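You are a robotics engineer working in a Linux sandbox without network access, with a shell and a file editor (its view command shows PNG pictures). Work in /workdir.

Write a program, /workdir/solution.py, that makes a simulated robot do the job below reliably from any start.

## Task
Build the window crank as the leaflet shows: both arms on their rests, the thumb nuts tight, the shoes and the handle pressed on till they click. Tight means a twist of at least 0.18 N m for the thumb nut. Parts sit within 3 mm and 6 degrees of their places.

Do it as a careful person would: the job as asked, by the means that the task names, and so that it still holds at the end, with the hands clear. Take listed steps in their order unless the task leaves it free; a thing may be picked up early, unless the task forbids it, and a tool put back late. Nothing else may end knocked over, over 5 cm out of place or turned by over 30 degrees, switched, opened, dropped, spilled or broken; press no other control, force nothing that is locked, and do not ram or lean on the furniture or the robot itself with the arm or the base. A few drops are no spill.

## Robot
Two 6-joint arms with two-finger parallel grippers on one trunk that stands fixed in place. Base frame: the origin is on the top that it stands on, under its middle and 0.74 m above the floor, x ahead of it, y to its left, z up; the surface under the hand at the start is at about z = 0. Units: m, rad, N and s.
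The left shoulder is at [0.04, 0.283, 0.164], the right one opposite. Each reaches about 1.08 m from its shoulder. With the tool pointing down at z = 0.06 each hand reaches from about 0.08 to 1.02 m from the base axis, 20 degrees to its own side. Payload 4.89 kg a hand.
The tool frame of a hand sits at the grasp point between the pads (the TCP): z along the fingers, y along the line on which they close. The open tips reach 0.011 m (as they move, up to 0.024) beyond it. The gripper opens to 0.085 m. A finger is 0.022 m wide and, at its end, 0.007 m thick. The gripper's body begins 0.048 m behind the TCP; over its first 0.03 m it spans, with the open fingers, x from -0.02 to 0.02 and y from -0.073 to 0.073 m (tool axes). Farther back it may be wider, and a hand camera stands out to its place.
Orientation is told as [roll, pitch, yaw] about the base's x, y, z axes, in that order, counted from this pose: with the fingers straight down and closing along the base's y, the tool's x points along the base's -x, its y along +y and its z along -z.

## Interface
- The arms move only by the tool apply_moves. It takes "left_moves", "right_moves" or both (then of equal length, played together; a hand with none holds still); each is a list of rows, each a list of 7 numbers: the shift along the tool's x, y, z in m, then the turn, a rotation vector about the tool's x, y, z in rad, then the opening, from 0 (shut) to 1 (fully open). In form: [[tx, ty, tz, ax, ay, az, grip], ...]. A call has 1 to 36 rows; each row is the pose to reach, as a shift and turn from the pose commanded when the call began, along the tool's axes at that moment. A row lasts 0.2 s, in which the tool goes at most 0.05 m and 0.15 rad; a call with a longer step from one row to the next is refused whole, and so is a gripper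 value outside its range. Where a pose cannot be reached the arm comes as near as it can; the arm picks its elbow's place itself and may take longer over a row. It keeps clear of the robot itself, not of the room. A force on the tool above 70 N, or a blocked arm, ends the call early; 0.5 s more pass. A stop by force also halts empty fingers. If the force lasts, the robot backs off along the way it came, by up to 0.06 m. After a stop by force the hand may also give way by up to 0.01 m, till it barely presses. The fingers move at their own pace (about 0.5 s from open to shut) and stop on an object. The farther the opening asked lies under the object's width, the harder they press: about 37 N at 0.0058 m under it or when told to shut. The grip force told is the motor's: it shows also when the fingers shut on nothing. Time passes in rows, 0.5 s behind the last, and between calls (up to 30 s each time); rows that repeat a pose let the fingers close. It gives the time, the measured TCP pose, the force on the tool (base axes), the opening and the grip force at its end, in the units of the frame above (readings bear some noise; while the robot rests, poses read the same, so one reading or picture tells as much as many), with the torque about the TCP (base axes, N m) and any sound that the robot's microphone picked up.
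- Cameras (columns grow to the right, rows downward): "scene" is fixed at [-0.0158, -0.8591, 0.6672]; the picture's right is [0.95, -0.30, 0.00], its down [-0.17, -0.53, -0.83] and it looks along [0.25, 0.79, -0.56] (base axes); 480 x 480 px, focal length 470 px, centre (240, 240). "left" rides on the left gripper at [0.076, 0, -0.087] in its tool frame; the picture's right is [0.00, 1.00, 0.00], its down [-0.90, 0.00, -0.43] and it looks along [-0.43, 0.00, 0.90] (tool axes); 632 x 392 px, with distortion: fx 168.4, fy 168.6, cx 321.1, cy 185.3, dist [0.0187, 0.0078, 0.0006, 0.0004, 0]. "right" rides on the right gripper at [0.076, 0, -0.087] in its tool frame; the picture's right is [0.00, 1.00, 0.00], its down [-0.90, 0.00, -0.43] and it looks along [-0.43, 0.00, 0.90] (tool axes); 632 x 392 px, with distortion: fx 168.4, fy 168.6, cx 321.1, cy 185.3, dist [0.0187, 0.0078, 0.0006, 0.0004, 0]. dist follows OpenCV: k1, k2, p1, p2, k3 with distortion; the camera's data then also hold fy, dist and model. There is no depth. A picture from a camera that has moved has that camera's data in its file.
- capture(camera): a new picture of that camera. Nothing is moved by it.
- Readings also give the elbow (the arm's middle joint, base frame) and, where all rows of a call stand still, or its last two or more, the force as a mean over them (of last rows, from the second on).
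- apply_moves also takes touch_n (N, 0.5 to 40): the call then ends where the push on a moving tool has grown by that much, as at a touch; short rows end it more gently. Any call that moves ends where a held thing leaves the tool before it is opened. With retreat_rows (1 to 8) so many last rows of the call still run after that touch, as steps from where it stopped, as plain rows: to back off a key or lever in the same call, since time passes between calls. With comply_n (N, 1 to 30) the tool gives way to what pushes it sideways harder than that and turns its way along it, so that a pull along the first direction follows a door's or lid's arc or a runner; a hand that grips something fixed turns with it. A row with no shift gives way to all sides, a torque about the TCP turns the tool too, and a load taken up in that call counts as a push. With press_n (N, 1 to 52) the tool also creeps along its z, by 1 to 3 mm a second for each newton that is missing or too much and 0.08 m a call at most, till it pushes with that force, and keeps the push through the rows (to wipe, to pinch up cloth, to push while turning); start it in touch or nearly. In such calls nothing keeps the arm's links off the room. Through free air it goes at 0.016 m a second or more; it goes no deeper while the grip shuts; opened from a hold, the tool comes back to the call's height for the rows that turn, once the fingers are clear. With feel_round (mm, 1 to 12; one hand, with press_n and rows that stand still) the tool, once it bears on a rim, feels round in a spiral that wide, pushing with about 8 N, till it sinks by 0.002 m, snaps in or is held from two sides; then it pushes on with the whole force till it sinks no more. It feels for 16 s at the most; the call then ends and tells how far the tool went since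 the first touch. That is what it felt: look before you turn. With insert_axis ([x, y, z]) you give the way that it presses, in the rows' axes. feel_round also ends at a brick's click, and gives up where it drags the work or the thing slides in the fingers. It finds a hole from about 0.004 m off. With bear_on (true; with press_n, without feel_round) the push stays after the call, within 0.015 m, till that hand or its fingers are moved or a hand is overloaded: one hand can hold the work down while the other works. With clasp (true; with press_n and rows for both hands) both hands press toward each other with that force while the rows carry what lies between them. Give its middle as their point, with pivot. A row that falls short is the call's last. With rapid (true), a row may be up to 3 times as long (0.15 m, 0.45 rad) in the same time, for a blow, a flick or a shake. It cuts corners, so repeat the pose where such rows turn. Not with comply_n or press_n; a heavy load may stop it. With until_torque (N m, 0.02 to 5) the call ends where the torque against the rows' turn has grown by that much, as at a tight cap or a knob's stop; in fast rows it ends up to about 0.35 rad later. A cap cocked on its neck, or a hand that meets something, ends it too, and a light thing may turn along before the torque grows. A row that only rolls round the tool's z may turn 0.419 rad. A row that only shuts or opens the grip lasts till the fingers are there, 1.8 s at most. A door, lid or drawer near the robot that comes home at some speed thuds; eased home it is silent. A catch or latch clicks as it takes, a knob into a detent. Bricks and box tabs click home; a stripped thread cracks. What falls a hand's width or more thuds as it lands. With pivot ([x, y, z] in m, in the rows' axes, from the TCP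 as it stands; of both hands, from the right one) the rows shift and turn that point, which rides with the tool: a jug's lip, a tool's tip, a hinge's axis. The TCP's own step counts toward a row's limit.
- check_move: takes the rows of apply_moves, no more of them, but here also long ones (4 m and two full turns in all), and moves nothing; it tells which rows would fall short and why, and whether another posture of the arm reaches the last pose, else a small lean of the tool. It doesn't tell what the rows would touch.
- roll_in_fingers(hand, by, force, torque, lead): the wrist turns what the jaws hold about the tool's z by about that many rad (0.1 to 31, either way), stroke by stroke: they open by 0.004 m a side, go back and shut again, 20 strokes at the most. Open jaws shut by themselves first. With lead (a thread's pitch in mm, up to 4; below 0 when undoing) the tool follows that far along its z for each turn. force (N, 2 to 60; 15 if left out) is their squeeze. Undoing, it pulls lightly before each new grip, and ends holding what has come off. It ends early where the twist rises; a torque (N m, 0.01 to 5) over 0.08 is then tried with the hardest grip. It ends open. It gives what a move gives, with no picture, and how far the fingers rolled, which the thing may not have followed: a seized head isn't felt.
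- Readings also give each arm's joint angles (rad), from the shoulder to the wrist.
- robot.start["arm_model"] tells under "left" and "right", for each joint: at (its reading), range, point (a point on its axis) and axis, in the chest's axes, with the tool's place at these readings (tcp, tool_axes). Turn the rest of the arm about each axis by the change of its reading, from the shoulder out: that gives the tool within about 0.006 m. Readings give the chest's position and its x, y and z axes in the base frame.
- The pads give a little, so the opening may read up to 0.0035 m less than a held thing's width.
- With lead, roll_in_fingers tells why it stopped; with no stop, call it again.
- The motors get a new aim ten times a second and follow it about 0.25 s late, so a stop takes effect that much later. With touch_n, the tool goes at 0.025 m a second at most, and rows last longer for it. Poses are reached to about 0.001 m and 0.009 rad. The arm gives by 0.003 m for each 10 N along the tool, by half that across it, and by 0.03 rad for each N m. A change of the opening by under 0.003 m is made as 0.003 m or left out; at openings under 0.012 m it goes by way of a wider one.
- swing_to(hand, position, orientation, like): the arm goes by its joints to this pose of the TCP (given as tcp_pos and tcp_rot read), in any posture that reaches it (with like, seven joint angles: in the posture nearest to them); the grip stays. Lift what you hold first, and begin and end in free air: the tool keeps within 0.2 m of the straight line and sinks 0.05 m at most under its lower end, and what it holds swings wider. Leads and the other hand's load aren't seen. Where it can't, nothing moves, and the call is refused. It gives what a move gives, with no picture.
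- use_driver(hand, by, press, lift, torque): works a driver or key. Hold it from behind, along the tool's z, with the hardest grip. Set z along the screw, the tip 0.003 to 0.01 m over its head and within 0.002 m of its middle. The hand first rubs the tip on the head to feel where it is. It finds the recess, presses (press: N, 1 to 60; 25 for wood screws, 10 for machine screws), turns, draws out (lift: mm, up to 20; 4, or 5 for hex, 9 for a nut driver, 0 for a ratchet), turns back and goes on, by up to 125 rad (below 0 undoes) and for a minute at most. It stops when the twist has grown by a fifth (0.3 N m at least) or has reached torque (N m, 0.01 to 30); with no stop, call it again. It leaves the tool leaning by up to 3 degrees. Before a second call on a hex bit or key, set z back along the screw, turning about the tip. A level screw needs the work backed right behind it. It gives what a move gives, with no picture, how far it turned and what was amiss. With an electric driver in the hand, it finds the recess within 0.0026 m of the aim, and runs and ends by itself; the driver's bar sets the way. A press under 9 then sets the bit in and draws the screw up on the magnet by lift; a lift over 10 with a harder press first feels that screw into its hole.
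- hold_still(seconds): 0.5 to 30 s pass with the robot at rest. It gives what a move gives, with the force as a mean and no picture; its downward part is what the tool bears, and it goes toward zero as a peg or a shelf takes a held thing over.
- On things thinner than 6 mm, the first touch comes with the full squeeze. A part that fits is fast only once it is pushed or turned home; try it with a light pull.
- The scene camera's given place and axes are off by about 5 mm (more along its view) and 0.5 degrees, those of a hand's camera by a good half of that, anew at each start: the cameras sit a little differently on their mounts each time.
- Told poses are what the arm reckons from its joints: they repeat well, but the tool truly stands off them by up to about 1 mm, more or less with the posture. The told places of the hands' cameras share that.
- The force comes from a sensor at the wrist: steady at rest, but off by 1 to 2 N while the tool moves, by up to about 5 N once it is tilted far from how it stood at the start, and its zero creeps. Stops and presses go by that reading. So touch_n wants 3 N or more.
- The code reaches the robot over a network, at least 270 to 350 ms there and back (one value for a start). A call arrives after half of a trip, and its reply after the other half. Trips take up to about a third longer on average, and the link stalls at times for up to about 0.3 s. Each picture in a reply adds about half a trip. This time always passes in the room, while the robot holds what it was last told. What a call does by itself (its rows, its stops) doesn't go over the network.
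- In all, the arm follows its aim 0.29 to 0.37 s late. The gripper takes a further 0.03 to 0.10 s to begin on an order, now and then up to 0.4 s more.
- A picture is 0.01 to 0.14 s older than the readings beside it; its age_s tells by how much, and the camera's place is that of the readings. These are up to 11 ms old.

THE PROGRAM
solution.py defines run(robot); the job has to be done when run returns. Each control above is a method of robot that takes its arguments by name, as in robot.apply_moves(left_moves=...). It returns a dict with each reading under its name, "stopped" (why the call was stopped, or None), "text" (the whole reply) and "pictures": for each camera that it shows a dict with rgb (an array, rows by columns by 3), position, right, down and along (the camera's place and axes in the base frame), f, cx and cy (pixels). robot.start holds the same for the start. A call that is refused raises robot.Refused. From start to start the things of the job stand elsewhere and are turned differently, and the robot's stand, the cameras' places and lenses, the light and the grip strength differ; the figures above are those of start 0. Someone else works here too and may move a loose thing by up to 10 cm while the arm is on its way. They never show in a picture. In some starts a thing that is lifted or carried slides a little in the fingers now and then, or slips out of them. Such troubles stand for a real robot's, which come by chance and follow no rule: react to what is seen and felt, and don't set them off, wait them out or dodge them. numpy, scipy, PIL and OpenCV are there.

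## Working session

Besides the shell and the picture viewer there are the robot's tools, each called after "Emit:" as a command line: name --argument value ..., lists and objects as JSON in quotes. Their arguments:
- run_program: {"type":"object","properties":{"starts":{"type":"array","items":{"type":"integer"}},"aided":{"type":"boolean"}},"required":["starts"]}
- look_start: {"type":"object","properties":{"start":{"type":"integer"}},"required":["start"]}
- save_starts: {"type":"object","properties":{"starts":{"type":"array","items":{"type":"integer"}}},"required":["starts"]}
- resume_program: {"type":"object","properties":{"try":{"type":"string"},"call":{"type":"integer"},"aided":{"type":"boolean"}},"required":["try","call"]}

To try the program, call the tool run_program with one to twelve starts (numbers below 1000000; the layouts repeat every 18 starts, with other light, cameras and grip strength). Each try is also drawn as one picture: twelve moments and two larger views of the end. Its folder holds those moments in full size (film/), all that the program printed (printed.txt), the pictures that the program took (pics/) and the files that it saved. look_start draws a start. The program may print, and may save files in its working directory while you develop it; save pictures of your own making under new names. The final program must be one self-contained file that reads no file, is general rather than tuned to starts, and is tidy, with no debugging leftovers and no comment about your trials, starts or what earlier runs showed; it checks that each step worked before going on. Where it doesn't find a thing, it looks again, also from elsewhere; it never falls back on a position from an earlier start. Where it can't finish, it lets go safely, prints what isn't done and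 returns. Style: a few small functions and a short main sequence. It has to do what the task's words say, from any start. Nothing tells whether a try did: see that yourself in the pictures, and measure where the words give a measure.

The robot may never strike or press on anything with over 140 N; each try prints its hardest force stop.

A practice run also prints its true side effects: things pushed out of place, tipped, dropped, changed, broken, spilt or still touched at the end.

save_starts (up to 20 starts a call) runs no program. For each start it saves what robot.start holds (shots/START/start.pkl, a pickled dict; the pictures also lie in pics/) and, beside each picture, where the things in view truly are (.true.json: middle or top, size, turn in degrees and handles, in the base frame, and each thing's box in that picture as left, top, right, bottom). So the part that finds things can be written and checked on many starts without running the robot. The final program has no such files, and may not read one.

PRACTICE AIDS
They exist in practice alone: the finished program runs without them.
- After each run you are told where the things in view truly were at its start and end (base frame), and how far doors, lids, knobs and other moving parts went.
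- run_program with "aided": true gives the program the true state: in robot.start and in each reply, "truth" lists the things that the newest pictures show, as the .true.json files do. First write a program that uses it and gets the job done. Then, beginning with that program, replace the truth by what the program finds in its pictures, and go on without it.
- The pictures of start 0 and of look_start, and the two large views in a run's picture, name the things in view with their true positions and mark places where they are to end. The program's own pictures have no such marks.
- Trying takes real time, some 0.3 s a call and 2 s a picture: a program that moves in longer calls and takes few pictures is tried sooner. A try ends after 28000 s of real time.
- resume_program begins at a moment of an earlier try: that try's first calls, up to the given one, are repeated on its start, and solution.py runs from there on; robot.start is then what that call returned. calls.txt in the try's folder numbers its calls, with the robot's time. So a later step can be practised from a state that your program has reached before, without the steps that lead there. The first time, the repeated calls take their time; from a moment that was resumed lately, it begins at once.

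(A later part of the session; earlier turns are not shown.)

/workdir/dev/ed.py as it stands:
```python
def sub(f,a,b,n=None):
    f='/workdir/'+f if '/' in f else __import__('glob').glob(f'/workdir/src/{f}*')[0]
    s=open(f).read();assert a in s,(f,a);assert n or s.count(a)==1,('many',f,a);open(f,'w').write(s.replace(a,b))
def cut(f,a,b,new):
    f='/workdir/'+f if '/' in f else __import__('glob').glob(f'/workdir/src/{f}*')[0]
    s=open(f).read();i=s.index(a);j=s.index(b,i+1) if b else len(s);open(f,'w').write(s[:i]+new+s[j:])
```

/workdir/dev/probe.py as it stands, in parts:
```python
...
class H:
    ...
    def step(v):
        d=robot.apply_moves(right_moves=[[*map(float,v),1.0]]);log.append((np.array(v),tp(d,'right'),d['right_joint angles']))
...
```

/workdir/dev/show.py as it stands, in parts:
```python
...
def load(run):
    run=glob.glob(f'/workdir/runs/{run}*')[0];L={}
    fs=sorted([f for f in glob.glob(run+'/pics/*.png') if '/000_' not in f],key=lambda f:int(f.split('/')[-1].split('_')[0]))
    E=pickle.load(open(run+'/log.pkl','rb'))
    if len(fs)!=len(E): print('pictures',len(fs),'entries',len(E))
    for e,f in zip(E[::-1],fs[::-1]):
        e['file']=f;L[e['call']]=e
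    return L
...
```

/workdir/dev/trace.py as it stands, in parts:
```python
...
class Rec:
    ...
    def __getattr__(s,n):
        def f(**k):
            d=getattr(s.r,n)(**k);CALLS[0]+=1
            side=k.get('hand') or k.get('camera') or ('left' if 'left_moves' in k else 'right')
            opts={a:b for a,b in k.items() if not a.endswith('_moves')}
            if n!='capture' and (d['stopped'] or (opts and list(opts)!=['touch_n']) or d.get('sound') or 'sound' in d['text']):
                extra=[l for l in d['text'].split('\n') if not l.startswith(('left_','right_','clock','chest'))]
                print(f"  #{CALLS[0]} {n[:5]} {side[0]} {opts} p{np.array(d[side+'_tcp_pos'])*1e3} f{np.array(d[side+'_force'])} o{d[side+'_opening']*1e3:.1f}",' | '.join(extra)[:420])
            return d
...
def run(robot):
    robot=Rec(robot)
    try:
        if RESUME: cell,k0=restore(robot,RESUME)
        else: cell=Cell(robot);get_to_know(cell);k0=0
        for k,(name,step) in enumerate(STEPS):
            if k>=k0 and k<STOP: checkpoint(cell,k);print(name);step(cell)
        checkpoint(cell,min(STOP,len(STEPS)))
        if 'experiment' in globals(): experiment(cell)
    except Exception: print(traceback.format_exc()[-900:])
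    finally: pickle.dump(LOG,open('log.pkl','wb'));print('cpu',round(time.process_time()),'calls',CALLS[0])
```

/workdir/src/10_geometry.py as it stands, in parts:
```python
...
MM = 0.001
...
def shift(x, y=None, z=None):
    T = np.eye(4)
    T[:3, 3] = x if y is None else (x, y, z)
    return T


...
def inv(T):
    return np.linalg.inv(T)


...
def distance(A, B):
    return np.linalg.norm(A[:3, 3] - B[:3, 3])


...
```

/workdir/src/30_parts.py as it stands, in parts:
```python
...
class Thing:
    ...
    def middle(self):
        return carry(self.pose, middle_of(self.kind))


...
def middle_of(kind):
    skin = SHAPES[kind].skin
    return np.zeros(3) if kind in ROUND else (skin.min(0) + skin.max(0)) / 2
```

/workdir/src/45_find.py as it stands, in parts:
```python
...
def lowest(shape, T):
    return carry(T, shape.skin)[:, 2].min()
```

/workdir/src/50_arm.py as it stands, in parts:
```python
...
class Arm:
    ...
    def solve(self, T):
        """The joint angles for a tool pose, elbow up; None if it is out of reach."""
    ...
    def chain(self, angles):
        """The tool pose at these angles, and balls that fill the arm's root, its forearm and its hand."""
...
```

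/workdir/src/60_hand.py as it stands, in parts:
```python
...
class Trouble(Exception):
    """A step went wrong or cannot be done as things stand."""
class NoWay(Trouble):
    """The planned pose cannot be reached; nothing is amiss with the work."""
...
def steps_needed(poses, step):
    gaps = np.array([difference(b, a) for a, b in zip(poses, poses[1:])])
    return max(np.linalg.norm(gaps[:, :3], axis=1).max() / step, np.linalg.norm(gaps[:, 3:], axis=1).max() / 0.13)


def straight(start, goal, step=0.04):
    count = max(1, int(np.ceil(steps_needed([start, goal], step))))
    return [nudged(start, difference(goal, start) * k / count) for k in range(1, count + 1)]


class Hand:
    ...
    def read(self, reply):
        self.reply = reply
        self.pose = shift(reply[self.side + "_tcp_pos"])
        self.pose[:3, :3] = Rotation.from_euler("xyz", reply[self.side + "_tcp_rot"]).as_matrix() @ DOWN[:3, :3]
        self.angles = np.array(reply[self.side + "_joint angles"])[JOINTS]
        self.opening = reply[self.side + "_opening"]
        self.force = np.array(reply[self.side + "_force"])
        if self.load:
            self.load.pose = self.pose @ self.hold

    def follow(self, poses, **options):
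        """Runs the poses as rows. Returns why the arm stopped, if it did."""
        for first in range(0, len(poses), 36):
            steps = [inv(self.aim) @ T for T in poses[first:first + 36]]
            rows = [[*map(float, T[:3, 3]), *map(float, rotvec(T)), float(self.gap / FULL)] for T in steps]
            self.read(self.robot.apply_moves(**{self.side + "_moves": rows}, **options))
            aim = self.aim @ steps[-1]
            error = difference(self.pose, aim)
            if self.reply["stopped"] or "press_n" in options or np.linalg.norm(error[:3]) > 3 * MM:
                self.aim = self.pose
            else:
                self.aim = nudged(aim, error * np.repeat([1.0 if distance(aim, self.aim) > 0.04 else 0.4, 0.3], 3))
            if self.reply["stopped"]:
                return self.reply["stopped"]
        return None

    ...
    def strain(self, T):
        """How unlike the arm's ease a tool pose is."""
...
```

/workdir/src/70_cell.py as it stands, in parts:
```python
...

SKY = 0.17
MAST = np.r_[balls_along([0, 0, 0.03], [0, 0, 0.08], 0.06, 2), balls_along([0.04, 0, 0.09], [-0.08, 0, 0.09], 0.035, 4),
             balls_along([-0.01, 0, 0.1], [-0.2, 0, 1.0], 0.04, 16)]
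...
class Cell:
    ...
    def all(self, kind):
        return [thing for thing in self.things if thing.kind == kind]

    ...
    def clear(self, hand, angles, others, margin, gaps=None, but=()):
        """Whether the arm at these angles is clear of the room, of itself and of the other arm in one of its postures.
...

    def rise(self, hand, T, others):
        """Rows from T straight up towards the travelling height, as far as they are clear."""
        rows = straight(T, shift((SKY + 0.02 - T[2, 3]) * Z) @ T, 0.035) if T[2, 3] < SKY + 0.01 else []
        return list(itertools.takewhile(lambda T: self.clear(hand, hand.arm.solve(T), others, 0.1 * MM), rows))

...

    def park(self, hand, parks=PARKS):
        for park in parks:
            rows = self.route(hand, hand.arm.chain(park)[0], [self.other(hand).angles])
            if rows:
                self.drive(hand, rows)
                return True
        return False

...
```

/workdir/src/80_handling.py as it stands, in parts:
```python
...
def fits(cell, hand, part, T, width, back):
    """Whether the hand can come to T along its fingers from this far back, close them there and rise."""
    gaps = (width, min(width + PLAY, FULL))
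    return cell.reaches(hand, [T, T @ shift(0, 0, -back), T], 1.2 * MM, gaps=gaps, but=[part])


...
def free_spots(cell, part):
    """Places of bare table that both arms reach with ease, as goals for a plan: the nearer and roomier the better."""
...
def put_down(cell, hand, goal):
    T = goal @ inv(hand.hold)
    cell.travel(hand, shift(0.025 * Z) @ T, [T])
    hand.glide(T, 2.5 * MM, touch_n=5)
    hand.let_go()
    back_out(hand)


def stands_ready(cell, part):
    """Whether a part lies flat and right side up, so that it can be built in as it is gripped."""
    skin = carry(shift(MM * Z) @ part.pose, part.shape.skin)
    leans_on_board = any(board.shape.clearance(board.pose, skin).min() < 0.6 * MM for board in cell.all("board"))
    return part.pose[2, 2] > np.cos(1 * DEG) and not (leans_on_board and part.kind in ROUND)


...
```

Emit:
resume_program --try "011_start2" --call 241

```text
start 2: the program ran to its end; ended at 738 s after 16 calls; force stops 0; side effects: none; picture: runs/012_start2/film.png
truly, at the start (base frame, m): crank operator base middle [0.36, -0.048, 0.056], turned -89.0 degrees; bushing middle [0.265, 0.358, 0.015], turned 108.0 degrees; gear arm middle [0.373, 0.32, 0.028], turned 180.0 degrees; bushing middle [0.189, 0.38, 0.006], turned 99.0 degrees; gear arm middle [0.373, 0.23, 0.028], turned 180.0 degrees; worm shaft middle [0.405, -0.285, 0.025], turned -90.0 degrees; gear cover middle [0.343, -0.44, 0.014], turned 11.0 degrees; slide shoe middle [0.23, 0.306, 0.016], turned -2.0 degrees; thumb nut middle [0.462, -0.232, 0.009], turned -142.0 degrees; slide shoe middle [0.215, 0.193, 0.016], turned 22.0 degrees; thumb nut middle [0.4, -0.345, 0.018], turned 29.0 degrees; crank handle middle [0.219, -0.336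, 0.019], turned -21.0 degrees; leaflet middle [0.59, -0.03, 0.133], turned -90.0 degrees; gear parts board middle [0.33, 0.275, 0.011], turned -90.0 degrees; worm parts board middle [0.33, -0.335, 0.013], turned -90.0 degrees
truly, at the end (base frame, m): crank operator base middle [0.36, -0.048, 0.056], turned -89.0 degrees; gear arm middle [0.362, -0.136, 0.085], turned -89.0 degrees; gear arm middle [0.358, 0.039, 0.085], turned 92.0 degrees; worm shaft middle [0.345, -0.048, 0.08], turned -89.0 degrees; gear cover middle [0.361, -0.048, 0.092], turned 91.0 degrees; slide shoe middle [0.23, 0.306, 0.016], turned -2.0 degrees; thumb nut middle [0.454, -0.129, 0.013], turned 126.0 degrees; slide shoe middle [0.215, 0.193, 0.016], turned 22.0 degrees; thumb nut middle [0.359, -0.017, 0.109], turned 99.0 degrees; crank handle middle [0.219, -0.335, 0.019], turned -21.0 degrees; worm parts board middle [0.33, -0.335, 0.013], turned -90.0 degrees; leaflet middle [0.59, -0.03, 0.133], turned -90.0 degrees
== step 7 at call 241
a nut
 #244 notice 1s sho[214 188] sho[224 308] han[ 218 -336] nut[ 462 -230]
 #248 inspect nut True [ 461.5 -232.1   11.4] tilt0 3s
  plan nut 1s right cost1.1 lean0/0 goal[ 250.  -167.7   11.9] tilt0
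  #251 refit nut d[ 0.   0.2 -0.2] r[-0. -0. -0.] s0.61
  #255 refit nut held d[-1.   0.1  0.4] r[ 0.2 -0.3  0. ] s0.59
  #256 picked o25.6
  #257 apply r {} p[ 460.2 -232.1  187.3] f[-0.9 -0.2 -1.3] o0.0 right joints allow a turn about the tool's z of: [2.793, -3.142] | stopped in row 5 (right hand): the held thing left the tool; the commanded pose is now the measured one
y", line 1345, in bring
    hand, _, goal = fetch(cell, kind, [(0, cell.base.pose @ shift(drop * Z) @ seat) for seat in seats])
                    ~~~~~^^^^^^^^^^^^^^^^^^^^^^^^^^^^^^^^^^^^^^^^^^^^^^^^^^^^^^^^^^^^^^^^^^^^^^^^^^^^^^
  File "solution.py", line 1311, in fetch
    put_down(cell, way.hand, way.goal)
    ~~~~~~~~^^^^^^^^^^^^^^^^^^^^^^^^^^
  File "solution.py", line 1282, in put_down
    cell.travel(hand, shift(0.025 * Z) @ T, [T])
    ~~~~~~~~~~~^^^^^^^^^^^^^^^^^^^^^^^^^^^^^^^^^
  File "solution.py", line 918, in travel
    return self.drive(hand, rows)
           ~~~~~~~~~~^^^^^^^^^^^^
  File "solution.py", line 895, in drive
    raise Trouble(f"the {hand.side} hand was stopped on its way: {hand.reply['stopped']}")
<run_path>.Trouble: the right hand was stopped on its way: stopped in row 5 (right hand): the held thing left the tool; the commanded pose is now the measured one

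cpu 11 calls 257
```

```bash
cd /workdir; python3 - <<'E'
exec(open('dev/ed.py').read())
sub('70','SKY = 0.17\n','SKIES = (0.08, 0.15, 0.19)  # heights of travel; a part is carried at the lowest that is clear\n')
cut('70','    def rise(','    def park(','''    def rise(self, hand, T, sky, others):
        """Rows from T straight up to the travelling height, as far as they are clear, with a pause at the top."""
        rows = straight(T, shift((sky - T[2, 3]) * Z) @ T, 0.03) if T[2, 3] < sky - 0.005 else []
        rows = list(itertools.takewhile(lambda T: self.clear(hand, hand.arm.solve(T), others, 0.1 * MM), rows))
        return rows + rows[-1:]

    def sweep(self, hand, stations, sky, others):
        """Rows that go by the joints through the stations, high except near both ends. None if they are not clear."""
        ends = [hand.arm.chain(q)[0][:3, 3] for q in (stations[0], stations[-1])]
        rows = []
        for a, b in zip(stations, stations[1:]):
            count = int(10 * steps_needed([hand.arm.chain(q)[0] for q in np.linspace(a, b, 11)], 0.042)) + 1
            for q in np.linspace(a, b, count + 1)[1:]:
                rows.append(hand.arm.chain(q)[0])
                x, y, z = rows[-1][:3, 3]
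                floor = min([sky] + [end[2] + 0.4 * np.hypot(x - end[0], y - end[1]) for end in ends]) - 0.015
                margin = np.interp(min(np.linalg.norm(rows[-1][:3, 3] - end) for end in ends), (0.01, 0.08), (1, 15))
                if z < floor or not self.clear(hand, q, others, margin * MM):
                    return None
            rows.append(rows[-1])
        return rows

    def route(self, hand, goal, others):
        """Rows to the goal: up, across and down, with detours where needed. None if no clear way is found."""
        here, there = hand.arm.solve(hand.aim), hand.arm.solve(goal)
        if not self.clear(hand, there, others, 1 * MM):
            return None
        for sky in SKIES[not hand.load and distance(hand.aim, goal) > 0.12:]:
            up, down = self.rise(hand, hand.aim, sky, others), self.rise(hand, goal, sky, others)
            start = hand.arm.solve(up[-1]) if up else hand.angles if here is None else here
            end = hand.arm.solve(down[-1]) if down else there
            for attempt in range(160 if sky == SKIES[-1] else 1):
                detour = [self.waypoint(hand, start + share * (end - start), attempt % 2)
                          for share in np.sort(self.dice.random(min(2, -(-attempt // 50))))]
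                rows = all(q is not None for q in detour) and self.sweep(hand, [start, *detour, end], sky, others)
                if rows:
                    return up + rows + down[-3::-1] + [goal]
        return None

    def waypoint(self, hand, angles, by_joints):
        """Joint angles some way off the given ones, by chance."""
        if by_joints:
            return hand.arm.solve(hand.arm.chain(angles + self.dice.normal(0, 0.3, 6))[0])
        return hand.arm.solve(shift(self.dice.normal([0.02, 0, 0.06], [0.07, 0.09, 0.06])) @ hand.arm.chain(angles)[0])

    def drive(self, hand, rows):
        if hand.follow(rows):
            raise Trouble(f"the {hand.side} hand was stopped on its way: {hand.reply['stopped']}")

''')
sub('60','''        if self.load:
            self.load.pose = self.pose @ self.hold
''','''        if self.load:
            self.load.pose = self.pose @ self.hold

    def check_load(self):
        """Raises Trouble if the fingers have closed on nothing, and notes where the part may have landed."""
        if self.load and self.opening < 4 * MM:
            part, self.load = self.load, None
            part.pose = shift(*part.middle[:2], 0.012) @ shift(-middle_of(part.kind))
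            raise Trouble(f"the {part.kind} slipped out of the fingers")
''')
sub('60','''            if self.reply["stopped"]:
                return''','''            self.check_load()
            if self.reply["stopped"]:
                return''')
open('src/90_job.py','a').write('''

def free_hands(cell):
    """Backs both hands away from the work, and lays down what they still hold."""
    for hand in cell.hands:
        with contextlib.suppress(Trouble):
            if hand.load:
                cell.drive(hand, straight(hand.aim, shift(0.045 * Z) @ hand.aim, 0.01))
                lay_aside(cell, hand)


def attempt(cell, step, tries=6):
    for left in reversed(range(tries)):
        try:
            return step(cell)
        except Trouble as trouble:
            print(f"Trouble: {trouble}")
            free_hands(cell)
            if not left:
                raise
''')
sub('80','def stands_ready','''def lay_aside(cell, hand):
    """Lays the load down at a free place, in the way that it is held."""
    part = hand.load
    lie = shift(-part.middle * [1, 1, 0] + (MM - lowest(part.shape, part.pose)) * Z) @ part.pose
    for _, spot in sorted(free_spots(cell, part), key=lambda goal: goal[0] + hand.strain(goal[1] @ lie @ inv(hand.hold))):
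        for drop in (0, 0.005):
            goal = shift(drop * Z) @ spot @ lie
            if fits(cell, hand, part, goal @ inv(hand.hold), hand.opening, 0.025):
                return put_down(cell, hand, goal)
    raise NoWay(f"there is no place to lay the {part.kind} down")


def stands_ready''')
sub('dev/trace.py','print(name);step(cell)','print(name);attempt(cell,step)')
sub('dev/trace.py',"extra=[l for l in d['text'].split('\\n') if not l.startswith(('left_','right_','clock','chest'))]","extra=[l.split('; the commanded')[0].replace('the force on the tool changed by as much as was asked','touch') for l in d['text'].split('\\n') if not l.startswith(('left_','right_','clock','chest')) and 'joints allow' not in l]")
E
./mk /workdir/runs/011_start2/ck7.pkl
```

```text
RESUME='/workdir/runs/011_start2/ck7.pkl'
STOP=99
```

Emit:
resume_program --try "011_start2" --call 241

```text
start 2: the program ran to its end; ended at 695 s after 0 calls; force stops 0; side effects: none; picture: runs/013_start2/film.png
truly, at the start (base frame, m): crank operator base middle [0.36, -0.048, 0.056], turned -89.0 degrees; bushing middle [0.265, 0.358, 0.015], turned 108.0 degrees; gear arm middle [0.373, 0.32, 0.028], turned 180.0 degrees; bushing middle [0.189, 0.38, 0.006], turned 99.0 degrees; gear arm middle [0.373, 0.23, 0.028], turned 180.0 degrees; worm shaft middle [0.405, -0.285, 0.025], turned -90.0 degrees; gear cover middle [0.343, -0.44, 0.014], turned 11.0 degrees; slide shoe middle [0.23, 0.306, 0.016], turned -2.0 degrees; thumb nut middle [0.462, -0.232, 0.009], turned -142.0 degrees; slide shoe middle [0.215, 0.193, 0.016], turned 22.0 degrees; thumb nut middle [0.4, -0.345, 0.018], turned 29.0 degrees; crank handle middle [0.219, -0.336, 0.019], turned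 -21.0 degrees; leaflet middle [0.59, -0.03, 0.133], turned -90.0 degrees; gear parts board middle [0.33, 0.275, 0.011], turned -90.0 degrees; worm parts board middle [0.33, -0.335, 0.013], turned -90.0 degrees
truly, at the end (base frame, m): crank operator base middle [0.36, -0.048, 0.056], turned -89.0 degrees; gear arm middle [0.362, -0.136, 0.085], turned -89.0 degrees; gear arm middle [0.358, 0.039, 0.085], turned 92.0 degrees; worm shaft middle [0.345, -0.048, 0.08], turned -89.0 degrees; gear cover middle [0.361, -0.048, 0.092], turned 91.0 degrees; slide shoe middle [0.23, 0.306, 0.016], turned -2.0 degrees; thumb nut middle [0.462, -0.232, 0.009], turned -142.0 degrees; slide shoe middle [0.215, 0.193, 0.016], turned 22.0 degrees; thumb nut middle [0.359, -0.017, 0.109], turned 99.0 degrees; crank handle middle [0.219, -0.335, 0.019], turned -21.0 degrees; leaflet middle [0.59, -0.03, 0.133], turned -90.0 degrees; gear parts board middle [0.33, 0.275, 0.011], turned -90.0 degrees; worm parts board middle [0.33, -0.335, 0.013], turned -90.0 degrees
== step 7 at call 241
a nut
ate(cell, kind, near)
  File "solution.py", line 1140, in locate
    if not search(cell, near, lambda: loose(cell, kind)):
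           ~~~~~~^^^^^^^^^^^^^^^^^^^^^^^^^^^^^^^^^^^^^^^
  File "solution.py", line 1108, in search
    notice(cell, [cell.look_at(spot, 0.28, facing=facing)])
                  ~~~~~~~~~~~~^^^^^^^^^^^^^^^^^^^^^^^^^^^
  File "solution.py", line 970, in look_at
    self.travel(hand, T)
    ~~~~~~~~~~~^^^^^^^^^
  File "solution.py", line 925, in travel
    rows = way(other.angles)
  File "solution.py", line 922, in way
    return self.route(hand, goal, [posture])
           ~~~~~~~~~~^^^^^^^^^^^^^^^^^^^^^^^
  File "solution.py", line 884, in route
    for sky in SKIES[not hand.load and distance(hand.aim, goal) > 0.12:]:
               ~~~~~^^^^^^^^^^^^^^^^^^^^^^^^^^^^^^^^^^^^^^^^^^^^^^^^^^^^
TypeError: slice indices must be integers or None or have an __index__ method

cpu 5 calls 241
```

```bash
cd /workdir && wc -l src/* dev/trace.py && cat mk && cat dev/trace.py && cat src/10* src/20* src/30*
```

```text
   80 src/10_geometry.py
  114 src/20_shape.py
  102 src/30_parts.py
  185 src/40_view.py
  103 src/45_find.py
   89 src/50_arm.py
  117 src/60_hand.py
  192 src/70_cell.py
  166 src/75_scout.py
  188 src/80_handling.py
  129 src/90_job.py
   67 dev/trace.py
 1532 total
#!/bin/bash
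# mk [resume-checkpoint] [stop] [experiment-file]
cd /workdir; cat src/*.py dev/trace.py > solution.py; echo "RESUME=${1:+'$1'}${1:-None}" | sed "s/'\(.*\)'.*/'\1'/" >> solution.py; echo "STOP=${2:-99}" >> solution.py; [ -n "$3" ] && cat $3 >> solution.py; python3 -m py_compile solution.py; tail -n 2 solution.py | cut -c1-100

# ================= dev tracing (not part of the final program)
import pickle,time,traceback,os,glob
np.set_printoptions(suppress=True,linewidth=170,precision=1)
CALLS=[0];LOG=[];VERB=int(os.environ.get('VERB',1))
class Rec:
    def __init__(s,r): s.r=r;s.start=r.start;s.Refused=r.Refused
    def __getattr__(s,n):
        def f(**k):
            d=getattr(s.r,n)(**k);CALLS[0]+=1
            side=k.get('hand') or k.get('camera') or ('left' if 'left_moves' in k else 'right')
            opts={a:b for a,b in k.items() if not a.endswith('_moves')}
            if n!='capture' and (d['stopped'] or (opts and list(opts)!=['touch_n']) or d.get('sound') or 'sound' in d['text']):
                extra=[l.split('; the commanded')[0].replace('the force on the tool changed by as much as was asked','touch') for l in d['text'].split('\n') if not l.startswith(('left_','right_','clock','chest')) and 'joints allow' not in l]
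                print(f"  #{CALLS[0]} {n[:5]} {side[0]} {opts} p{np.array(d[side+'_tcp_pos'])*1e3} f{np.array(d[side+'_force'])} o{d[side+'_opening']*1e3:.1f}",' | '.join(extra)[:420])
            return d
        return f
def pose_text(T): return f"{T[:3,3]*1e3} tilt{angle_between(T[:3,2],Z)/DEG:.0f}"
def wrap(name,after):
    f=globals()[name]
    def g(*a,**k):
        t=time.process_time();r=f(*a,**k);after(r,time.process_time()-t,*a,**k);return r
    globals()[name]=g
def _refit(r,t,cell,thing,view,leeway,start=None,**k):
    d=difference(r[0],thing.pose if start is None else start)
    if 'axes' in k: d=np.r_[d[:3]@k['axes'],d[3:]@k['axes']]
    print(f"  #{CALLS[0]} refit {thing.kind}{' held' if 'axes' in k else ''} d{d[:3]*1e3} r{d[3:]/DEG} s{r[1]:.2f}");LOG[-1]['fits'].append((thing.kind,r[0]))
wrap('refit',_refit)
def _inspect(r,t,cell,part):
    print(f" #{CALLS[0]} inspect {part.kind} {r} {pose_text(part.pose)} {t:.0f}s")
    for e in LOG[-2:]: e['fits'].append((part.kind,part.pose))
wrap('inspect',_inspect)
wrap('plan',lambda r,t,cell,part,g,goals:print(f"  plan {part.kind} {t:.0f}s",r and f"{r.hand.side} cost{r.grip.cost:.1f} lean{angle_between((part.pose@r.grip.tool)[:3,2],-Z)/DEG:.0f}/{angle_between((r.goal@r.grip.tool)[:3,2],-Z)/DEG:.0f} goal{pose_text(r.goal)}"))
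wrap('pick',lambda r,t,cell,part,hand,grip:print(f"  #{CALLS[0]} picked o{hand.opening*1e3:.1f}"))
wrap('calibrate',lambda r,t,cell,hand:print(f" cal {hand.side} skew{difference(hand.skew,np.eye(4))[:3]*1e3} base{cell.base.pose[:3,3]*1e3} yaw{rotvec(cell.base.pose)[2]/DEG:.1f}"))
wrap('notice',lambda r,t,cell,*a,**k:print(f" #{CALLS[0]} notice {t:.0f}s",*[f"{p.kind[:3]}{(p.middle[:2]*1e3).round().astype(int)}" for p in cell.things if p.kind in STOCK and p.seat is None]))
_look=Cell.look
def look(self,hand):
    v=_look(self,hand);pic=dict(v.picture);pic['rgb']=None
    LOG.append(dict(call=CALLS[0],pic=pic,side=hand.side,opening=hand.opening,mount=hand.mount,hue=hand.table_hue,balls=v.balls.astype(np.float32),pose=hand.pose,things=[(t.kind,t.pose) for t in self.things],fits=[]))
    return v
Cell.look=look
def checkpoint(cell,k):
    pickle.dump(dict(k=k,calls=CALLS[0],things=[(t.kind,[n for n,s in SHAPES.items() if s is t.shape][0],t.pose,t.seat) for t in cell.things],gaps=cell.clutter_gaps.astype(np.float16),
        hands=[dict(mount=h.mount,table_hue=h.table_hue,skew=h.skew,gap=h.gap,aim=h.aim,arm=vars(h.arm)) for h in cell.hands]),open(f'ck{k}.pkl','wb'))
    print(f"== step {k} at call {CALLS[0]}")
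def restore(robot,path):
    c=pickle.load(open(path,'rb'));CALLS[0]=c['calls']
    if 'arm_model' not in robot.start:
        s=pickle.load(open('/workdir/shots/0/start.pkl','rb'));robot.start=dict(robot.start,arm_model=s['arm_model'])
    cell=Cell(robot);cell.things=[]
    for kind,sh,pose,seat in c['things']:
        t=Thing(kind,pose);t.shape=SHAPES[sh];t.seat=seat;cell.things.append(t)
    cell.base=cell.all('base')[0];cell.clutter_top,cell.clutter_gaps=.145,c['gaps'].astype(float)
    for h,d in zip(cell.hands,c['hands']): vars(h.arm).update(d.pop('arm'));vars(h).update(d)
    return cell,c['k']
def run(robot):
    robot=Rec(robot)
    try:
        if RESUME: cell,k0=restore(robot,RESUME)
        else: cell=Cell(robot);get_to_know(cell);k0=0
        for k,(name,step) in enumerate(STEPS):
            if k>=k0 and k<STOP: checkpoint(cell,k);print(name);attempt(cell,step)
        checkpoint(cell,min(STOP,len(STEPS)))
        if 'experiment' in globals(): experiment(cell)
    except Exception: print(traceback.format_exc()[-900:])
    finally: pickle.dump(LOG,open('log.pkl','wb'));print('cpu',round(time.process_time()),'calls',CALLS[0])
import collections
import contextlib
import functools
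import itertools

import cv2
import numpy as np
from scipy.spatial.transform import Rotation

MM = 0.001
DEG = np.pi / 180
X, Y, Z = np.eye(3)


# ---------------------------------------------------------------- frames (4 x 4 matrices)

def unit(v):
    return np.asarray(v, float) / np.linalg.norm(v)


def shift(x, y=None, z=None):
    T = np.eye(4)
    T[:3, 3] = x if y is None else (x, y, z)
    return T


def turn(vector):
    T = np.eye(4)
    T[:3, :3] = cv2.Rodrigues(np.asarray(vector, float))[0]
    return T


def frame(origin, z, x):
    """The frame with this z axis whose x axis comes nearest to the given one."""
    z = unit(z)
    y = unit(np.cross(z, x))
    T = shift(origin)
    T[:3, :3] = np.array([np.cross(y, z), y, z]).T
    return T


def inv(T):
    return np.linalg.inv(T)


def carry(T, points):
    return np.asarray(points, float) @ T[:3, :3].T + T[:3, 3]


def rotvec(T):
    return Rotation.from_matrix(T[:3, :3]).as_rotvec()


def heading(angle):
    return np.array([np.cos(angle), np.sin(angle), 0.0])


def angle_between(a, b):
    return np.arccos(np.clip(unit(a) @ unit(b), -1, 1))


def square_to(v):
    return unit(np.cross(v, np.eye(3)[np.argmin(np.abs(v))]))


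def distance(A, B):
    return np.linalg.norm(A[:3, 3] - B[:3, 3])


def nudged(T, step):
    """T shifted by step[:3] and turned about its origin by step[3:], both in the outer frame."""
    out = turn(step[3:]) @ T
    out[:3, 3] = T[:3, 3] + step[:3]
    return out


def difference(T, start):
    return np.r_[T[:3, 3] - start[:3, 3], rotvec(T @ inv(start))]


# ---------------------------------------------------------------- shapes

Solid = collections.namedtuple("Solid", "place half round material")


class Shape:
    """A thing as boxes and rods, with points along the edges that a picture shows. Given in mm."""

    def __init__(self, material=None, spacing=1.5):
        self.material, self.spacing = material, spacing
        self.solids, self.rods = [], []
        self.points, self.tangents = np.zeros((2, 0, 3))

    def made_of(self, material):
        self.material = material
        return self

    def _along(self, length):
        n = max(2, round(length / self.spacing))
        return (np.arange(n)[:, None] + 0.5) / n

    def _add(self, points, tangents):
        self.points = np.r_[self.points, points * MM]
        self.tangents = np.r_[self.tangents, np.broadcast_to(tangents, points.shape)]
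        return self

    def line(self, *corners):
        corners = np.array(corners, float)
        for a, b in zip(corners, corners[1:]):
            self._add(a + self._along(np.linalg.norm(b - a)) * (b - a), unit(b - a))
        return self

    def outline(self, x, y, z):
        return self.line((x, y, z), (x, -y, z), (-x, -y, z), (-x, y, z), (x, y, z))

    def ring(self, centre, axis, radius, start=0, sweep=360):
        u = square_to(axis) if sweep == 360 else X
        v = np.cross(axis, u)
        a = (start + sweep * self._along(sweep * DEG * radius)) * DEG
        return self._add(centre + radius * (np.cos(a) * u + np.sin(a) * v), np.cos(a) * v - np.sin(a) * u)

    def box(self, xs, ys, zs, edges=False, place=np.eye(4)):
        low, high = np.sort(np.array([xs, ys, zs], float)).T
        self.solids.append(Solid(place @ shift((low + high) / 2 * MM), (high - low) / 2 * MM, False, self.material))
        for a, b in itertools.combinations(itertools.product(xs, ys, zs), 2):
            if edges and np.count_nonzero(np.subtract(a, b)) == 1:
                self.line(a, b)
        return self

    def rod(self, a, b, radius, rims=(True, True), sides=True):
        a, b = np.array(a, float), np.array(b, float)
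        axis, length = unit(b - a), np.linalg.norm(b - a)
        self.solids.append(Solid(frame((a + b) / 2 * MM, axis, square_to(axis)),
                                 np.array([radius, radius, length / 2]) * MM, True, self.material))
        if sides:
            self.rods.append(((a + self._along(length) * (b - a)) * MM, axis, radius * MM))
        for end in itertools.compress((a, b), rims):
            self.ring(end, axis, radius)
        return self

    def stacked(self):
        places, halves, rounds, _ = map(np.array, zip(*self.solids))
        return inv(places), halves[:, None], rounds[:, None]

    def skin(self):
        """Points on the corners and rims of all solids."""
        corners = np.array(list(itertools.product((-1, 0, 1), (-1, 0, 1), (-1, 1))))
        rims = corners / np.maximum(np.linalg.norm(corners[:, :2], axis=1, keepdims=True) * [1, 1, 0], 1)
        return np.concatenate([carry(s.place, (rims if s.round else corners) * s.half) for s in self.solids])

    def size(self):
        return np.linalg.norm(self.skin, axis=1).max()

    def local(self, T, points):
        """The points in the frame of each solid."""
        back = self.stacked[0] @ inv(T)
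        return points @ back[:, :3, :3].transpose(0, 2, 1) + back[:, None, :3, 3]

    def edges(self, T, eye):
        """Points and tangents of all edges at pose T, with the rods' outlines as seen from eye."""
        eye = carry(inv(T), eye)
        points, tangents = [self.points], [self.tangents]
        for spine, axis, radius in self.rods:
            out = eye - spine[0] - (eye - spine[0]) @ axis * axis
            c = min(radius / np.linalg.norm(out), 1.0)
            sideways = np.sqrt(1 - c * c) * np.cross(axis, unit(out))
            points += [spine + radius * (c * unit(out) + side * sideways) for side in (-1, 1)]
            tangents += [np.broadcast_to(axis, spine.shape)] * 2
        return carry(T, np.concatenate(points)), np.concatenate(tangents) @ T[:3, :3].T

    def hides(self, T, points, eye, margin=-0.15 * MM):
        """For each solid at pose T, which of the points it hides from eye."""
        _, halves, rounds = self.stacked
        halves = halves + margin
        start = self.local(T, points)
        way = self.local(T, eye[None]) - start + 1e-12
        a, b = (-halves - start) / way, (halves - start) / way
        enter, leave = np.maximum(np.minimum(a, b).max(2), 0), np.minimum(np.maximum(a, b).min(2), 1)
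        start, way = start[..., :2], way[..., :2]
        nearest = np.clip(-(start * way).sum(2) / (way * way).sum(2), enter, leave)
        off_axis = np.linalg.norm(start + nearest[..., None] * way, axis=2)
        return (enter < leave) & (~rounds | (off_axis < halves[..., 0]))

    def clearance(self, T, points):
        """The distance of each point from the shape at pose T."""
        _, halves, rounds = self.stacked
        x, y, z = np.abs(self.local(T, points)).transpose(2, 0, 1)
        offsets = np.stack([np.where(rounds, np.hypot(x, y), x), np.where(rounds, 0, y), z], -1)
        return np.linalg.norm(np.maximum(offsets - halves, 0), axis=2).min(0)


# ---------------------------------------------------------------- the things of the job

def base_shape():
    """x runs along the base, and the crank side is at -y."""
    s = Shape("wood", 3).box((-180, 180), (-45, 45), (0, 62))
    s.made_of("grey").box((-172.4, 172.4), (-30.6, 30.6), (62, 65)).outline(172.4, 30.6, 65)
    for k, j in itertools.product((-1, 1), repeat=2):
        s.box((k * 5.75, k * 49.9), (j * 25.9, j * 30.1), (65, 90.1), edges=True).ring((k * 100, j * 20, 67.7), Z, 3)
    for k in (-1, 1):
        s.box((-5.75, 5.75), (k * 25.9, k * 30.1), (65, 75), edges=True)
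        s.rod((k * 31.5, 0, 65), (k * 31.5, 0, 111.7), 3.85, (True, False)).ring((k * 31.5, 0, 112.7), Z, 2.9)
        s.box((k * 146.5, k * 167.4), (-10.3, 11), (65, 77.3), edges=True)
        s.box((k * 146.5, k * 167.4), (-12.6, -10.3), (65, 83.2), edges=True)
    return s


def arm_shape():
    s = Shape("grey", 2).rod((0, 0, 0), (0, 0, 4), 22, (False, False), False).ring((0, 0, 4), Z, 4.1)
    s.ring((0, 0, 4), Z, 22.2, 35, 45).ring((0, 0, 4), Z, 22.2, -80, 45).ring((126.9, 0, 4), Z, 8.2, -90, 180)
    for k in (-1, 1):
        s.line((20, k * 11.8, 4), (35.3, k * 8.2, 4), (126.9, k * 8.2, 4))
    s.box((20, 133), (-8, 8), (0, 4))
    return s.rod((126.5, 0, 4), (126.5, 0, 14), 3.5, (False, False), False)


def worm_shape():
    s = Shape("brass").rod((0, -24.7, 0), (0, 24.7, 0), 7.8).made_of("grey")
    return s.rod((0, 24.7, 0), (0, 35.6, 0), 5, (False, True)).rod((0, -24.7, 0), (0, -66, 0), 4.6, (False, True))


def handle_shape():
    """The socket's mouth is at the origin and faces +y; the arm runs along x."""
    s = Shape("grey").rod((0, 0, 0), (0, -22, 0), 9.35).ring((0, 0, 0), Y, 5.5)
    s.box((9.35, 57.5), (-21.3, -15.2), (-4.6, 4.6), edges=True)
    return s.rod((53, -25, 0), (53, -43, 0), 9.45, (False, False)).rod((53, -43, 0), (53, -46.2, 0), 6.8, (False, True), False)


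def cover_shape():
    s = Shape("grey", 2).box((-56.1, 56.1), (-29.1, 29.1), (10, 18), edges=True)
    for k in (-1, 1):
        s.rod((k * 31.5, 0, 0), (k * 31.5, 0, 10), 9, (False, False), False).ring((k * 31.5, 0, 18), Z, 4.5)
    return s


def board_shape(*blocks):
    s = Shape("wood", 4).box((-90, 90), (-145, 145), (0, 9)).outline(90, 145, 9)
    for xs, y, top in blocks:
        s.box(xs, (y - 4, y + 4), (9, top))
    return s


def leaflet_shape():
    """Its foot lies along x, and it leans back towards +y."""
    s = Shape("grey", 6).box((-210, 210), (0, 172), (0, 297), place=turn(-27 * DEG * X))
    return s.line((-210, 67, 132), (-210, 0, 0), (210, 0, 0), (210, 67, 132))


def bored(shape, radius, *heights):
    for z in heights:
        shape.ring((0, 0, z), Z, radius)
    return shape


SHAPES = {
    "base": base_shape(),
    "label": Shape("grey").box((45, 157), (-45.2, -45), (24, 43)),
    "leaflet": leaflet_shape(),
    "foot": Shape().rod((0, 0, 0), (0, 0, 30), 76),
    "board": board_shape(),
    "gear board": board_shape(*[((-79, 79), y, 21) for y in (-15, 83, 121)]),
    "worm board": board_shape(*[((-62, -38), y, 26) for y in (61, 119)]),
    "worm": worm_shape(),
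    "arm": arm_shape(),
    "cover": cover_shape(),
    "handle": handle_shape(),
    "bushing": bored(Shape("white", 1).rod((0, 0, -6), (0, 0, 6), 10.75), 4.55, -6, 6),
    "shoe": bored(Shape("black", 1).rod((0, 0, -7), (0, 0, 6.5), 8.9), 4.6, -7),
    "nut": bored(Shape("brass", 1).rod((0, 0, -5.2), (0, 0, 5.2), 12.8).rod((0, 0, -11.4), (0, 0, -5.2), 6.6, (True, False)),
                 4.15, -11.4, 5.5),
}
STOCK = {"cover": 1, "arm": 2, "worm": 1, "handle": 1, "nut": 2, "bushing": 2, "shoe": 2}
ROUND = ("bushing", "shoe", "nut")


class Thing:
    """Something on the bench. A part that has been built in has a seat: its pose in the base's frame."""

    def __init__(self, kind, pose):
        self.kind, self.pose, self.seat = kind, pose, None
        self.shape = SHAPES[kind]

    @property
    def middle(self):
        return carry(self.pose, middle_of(self.kind))


@functools.cache
def middle_of(kind):
    skin = SHAPES[kind].skin
    return np.zeros(3) if kind in ROUND else (skin.min(0) + skin.max(0)) / 2
```

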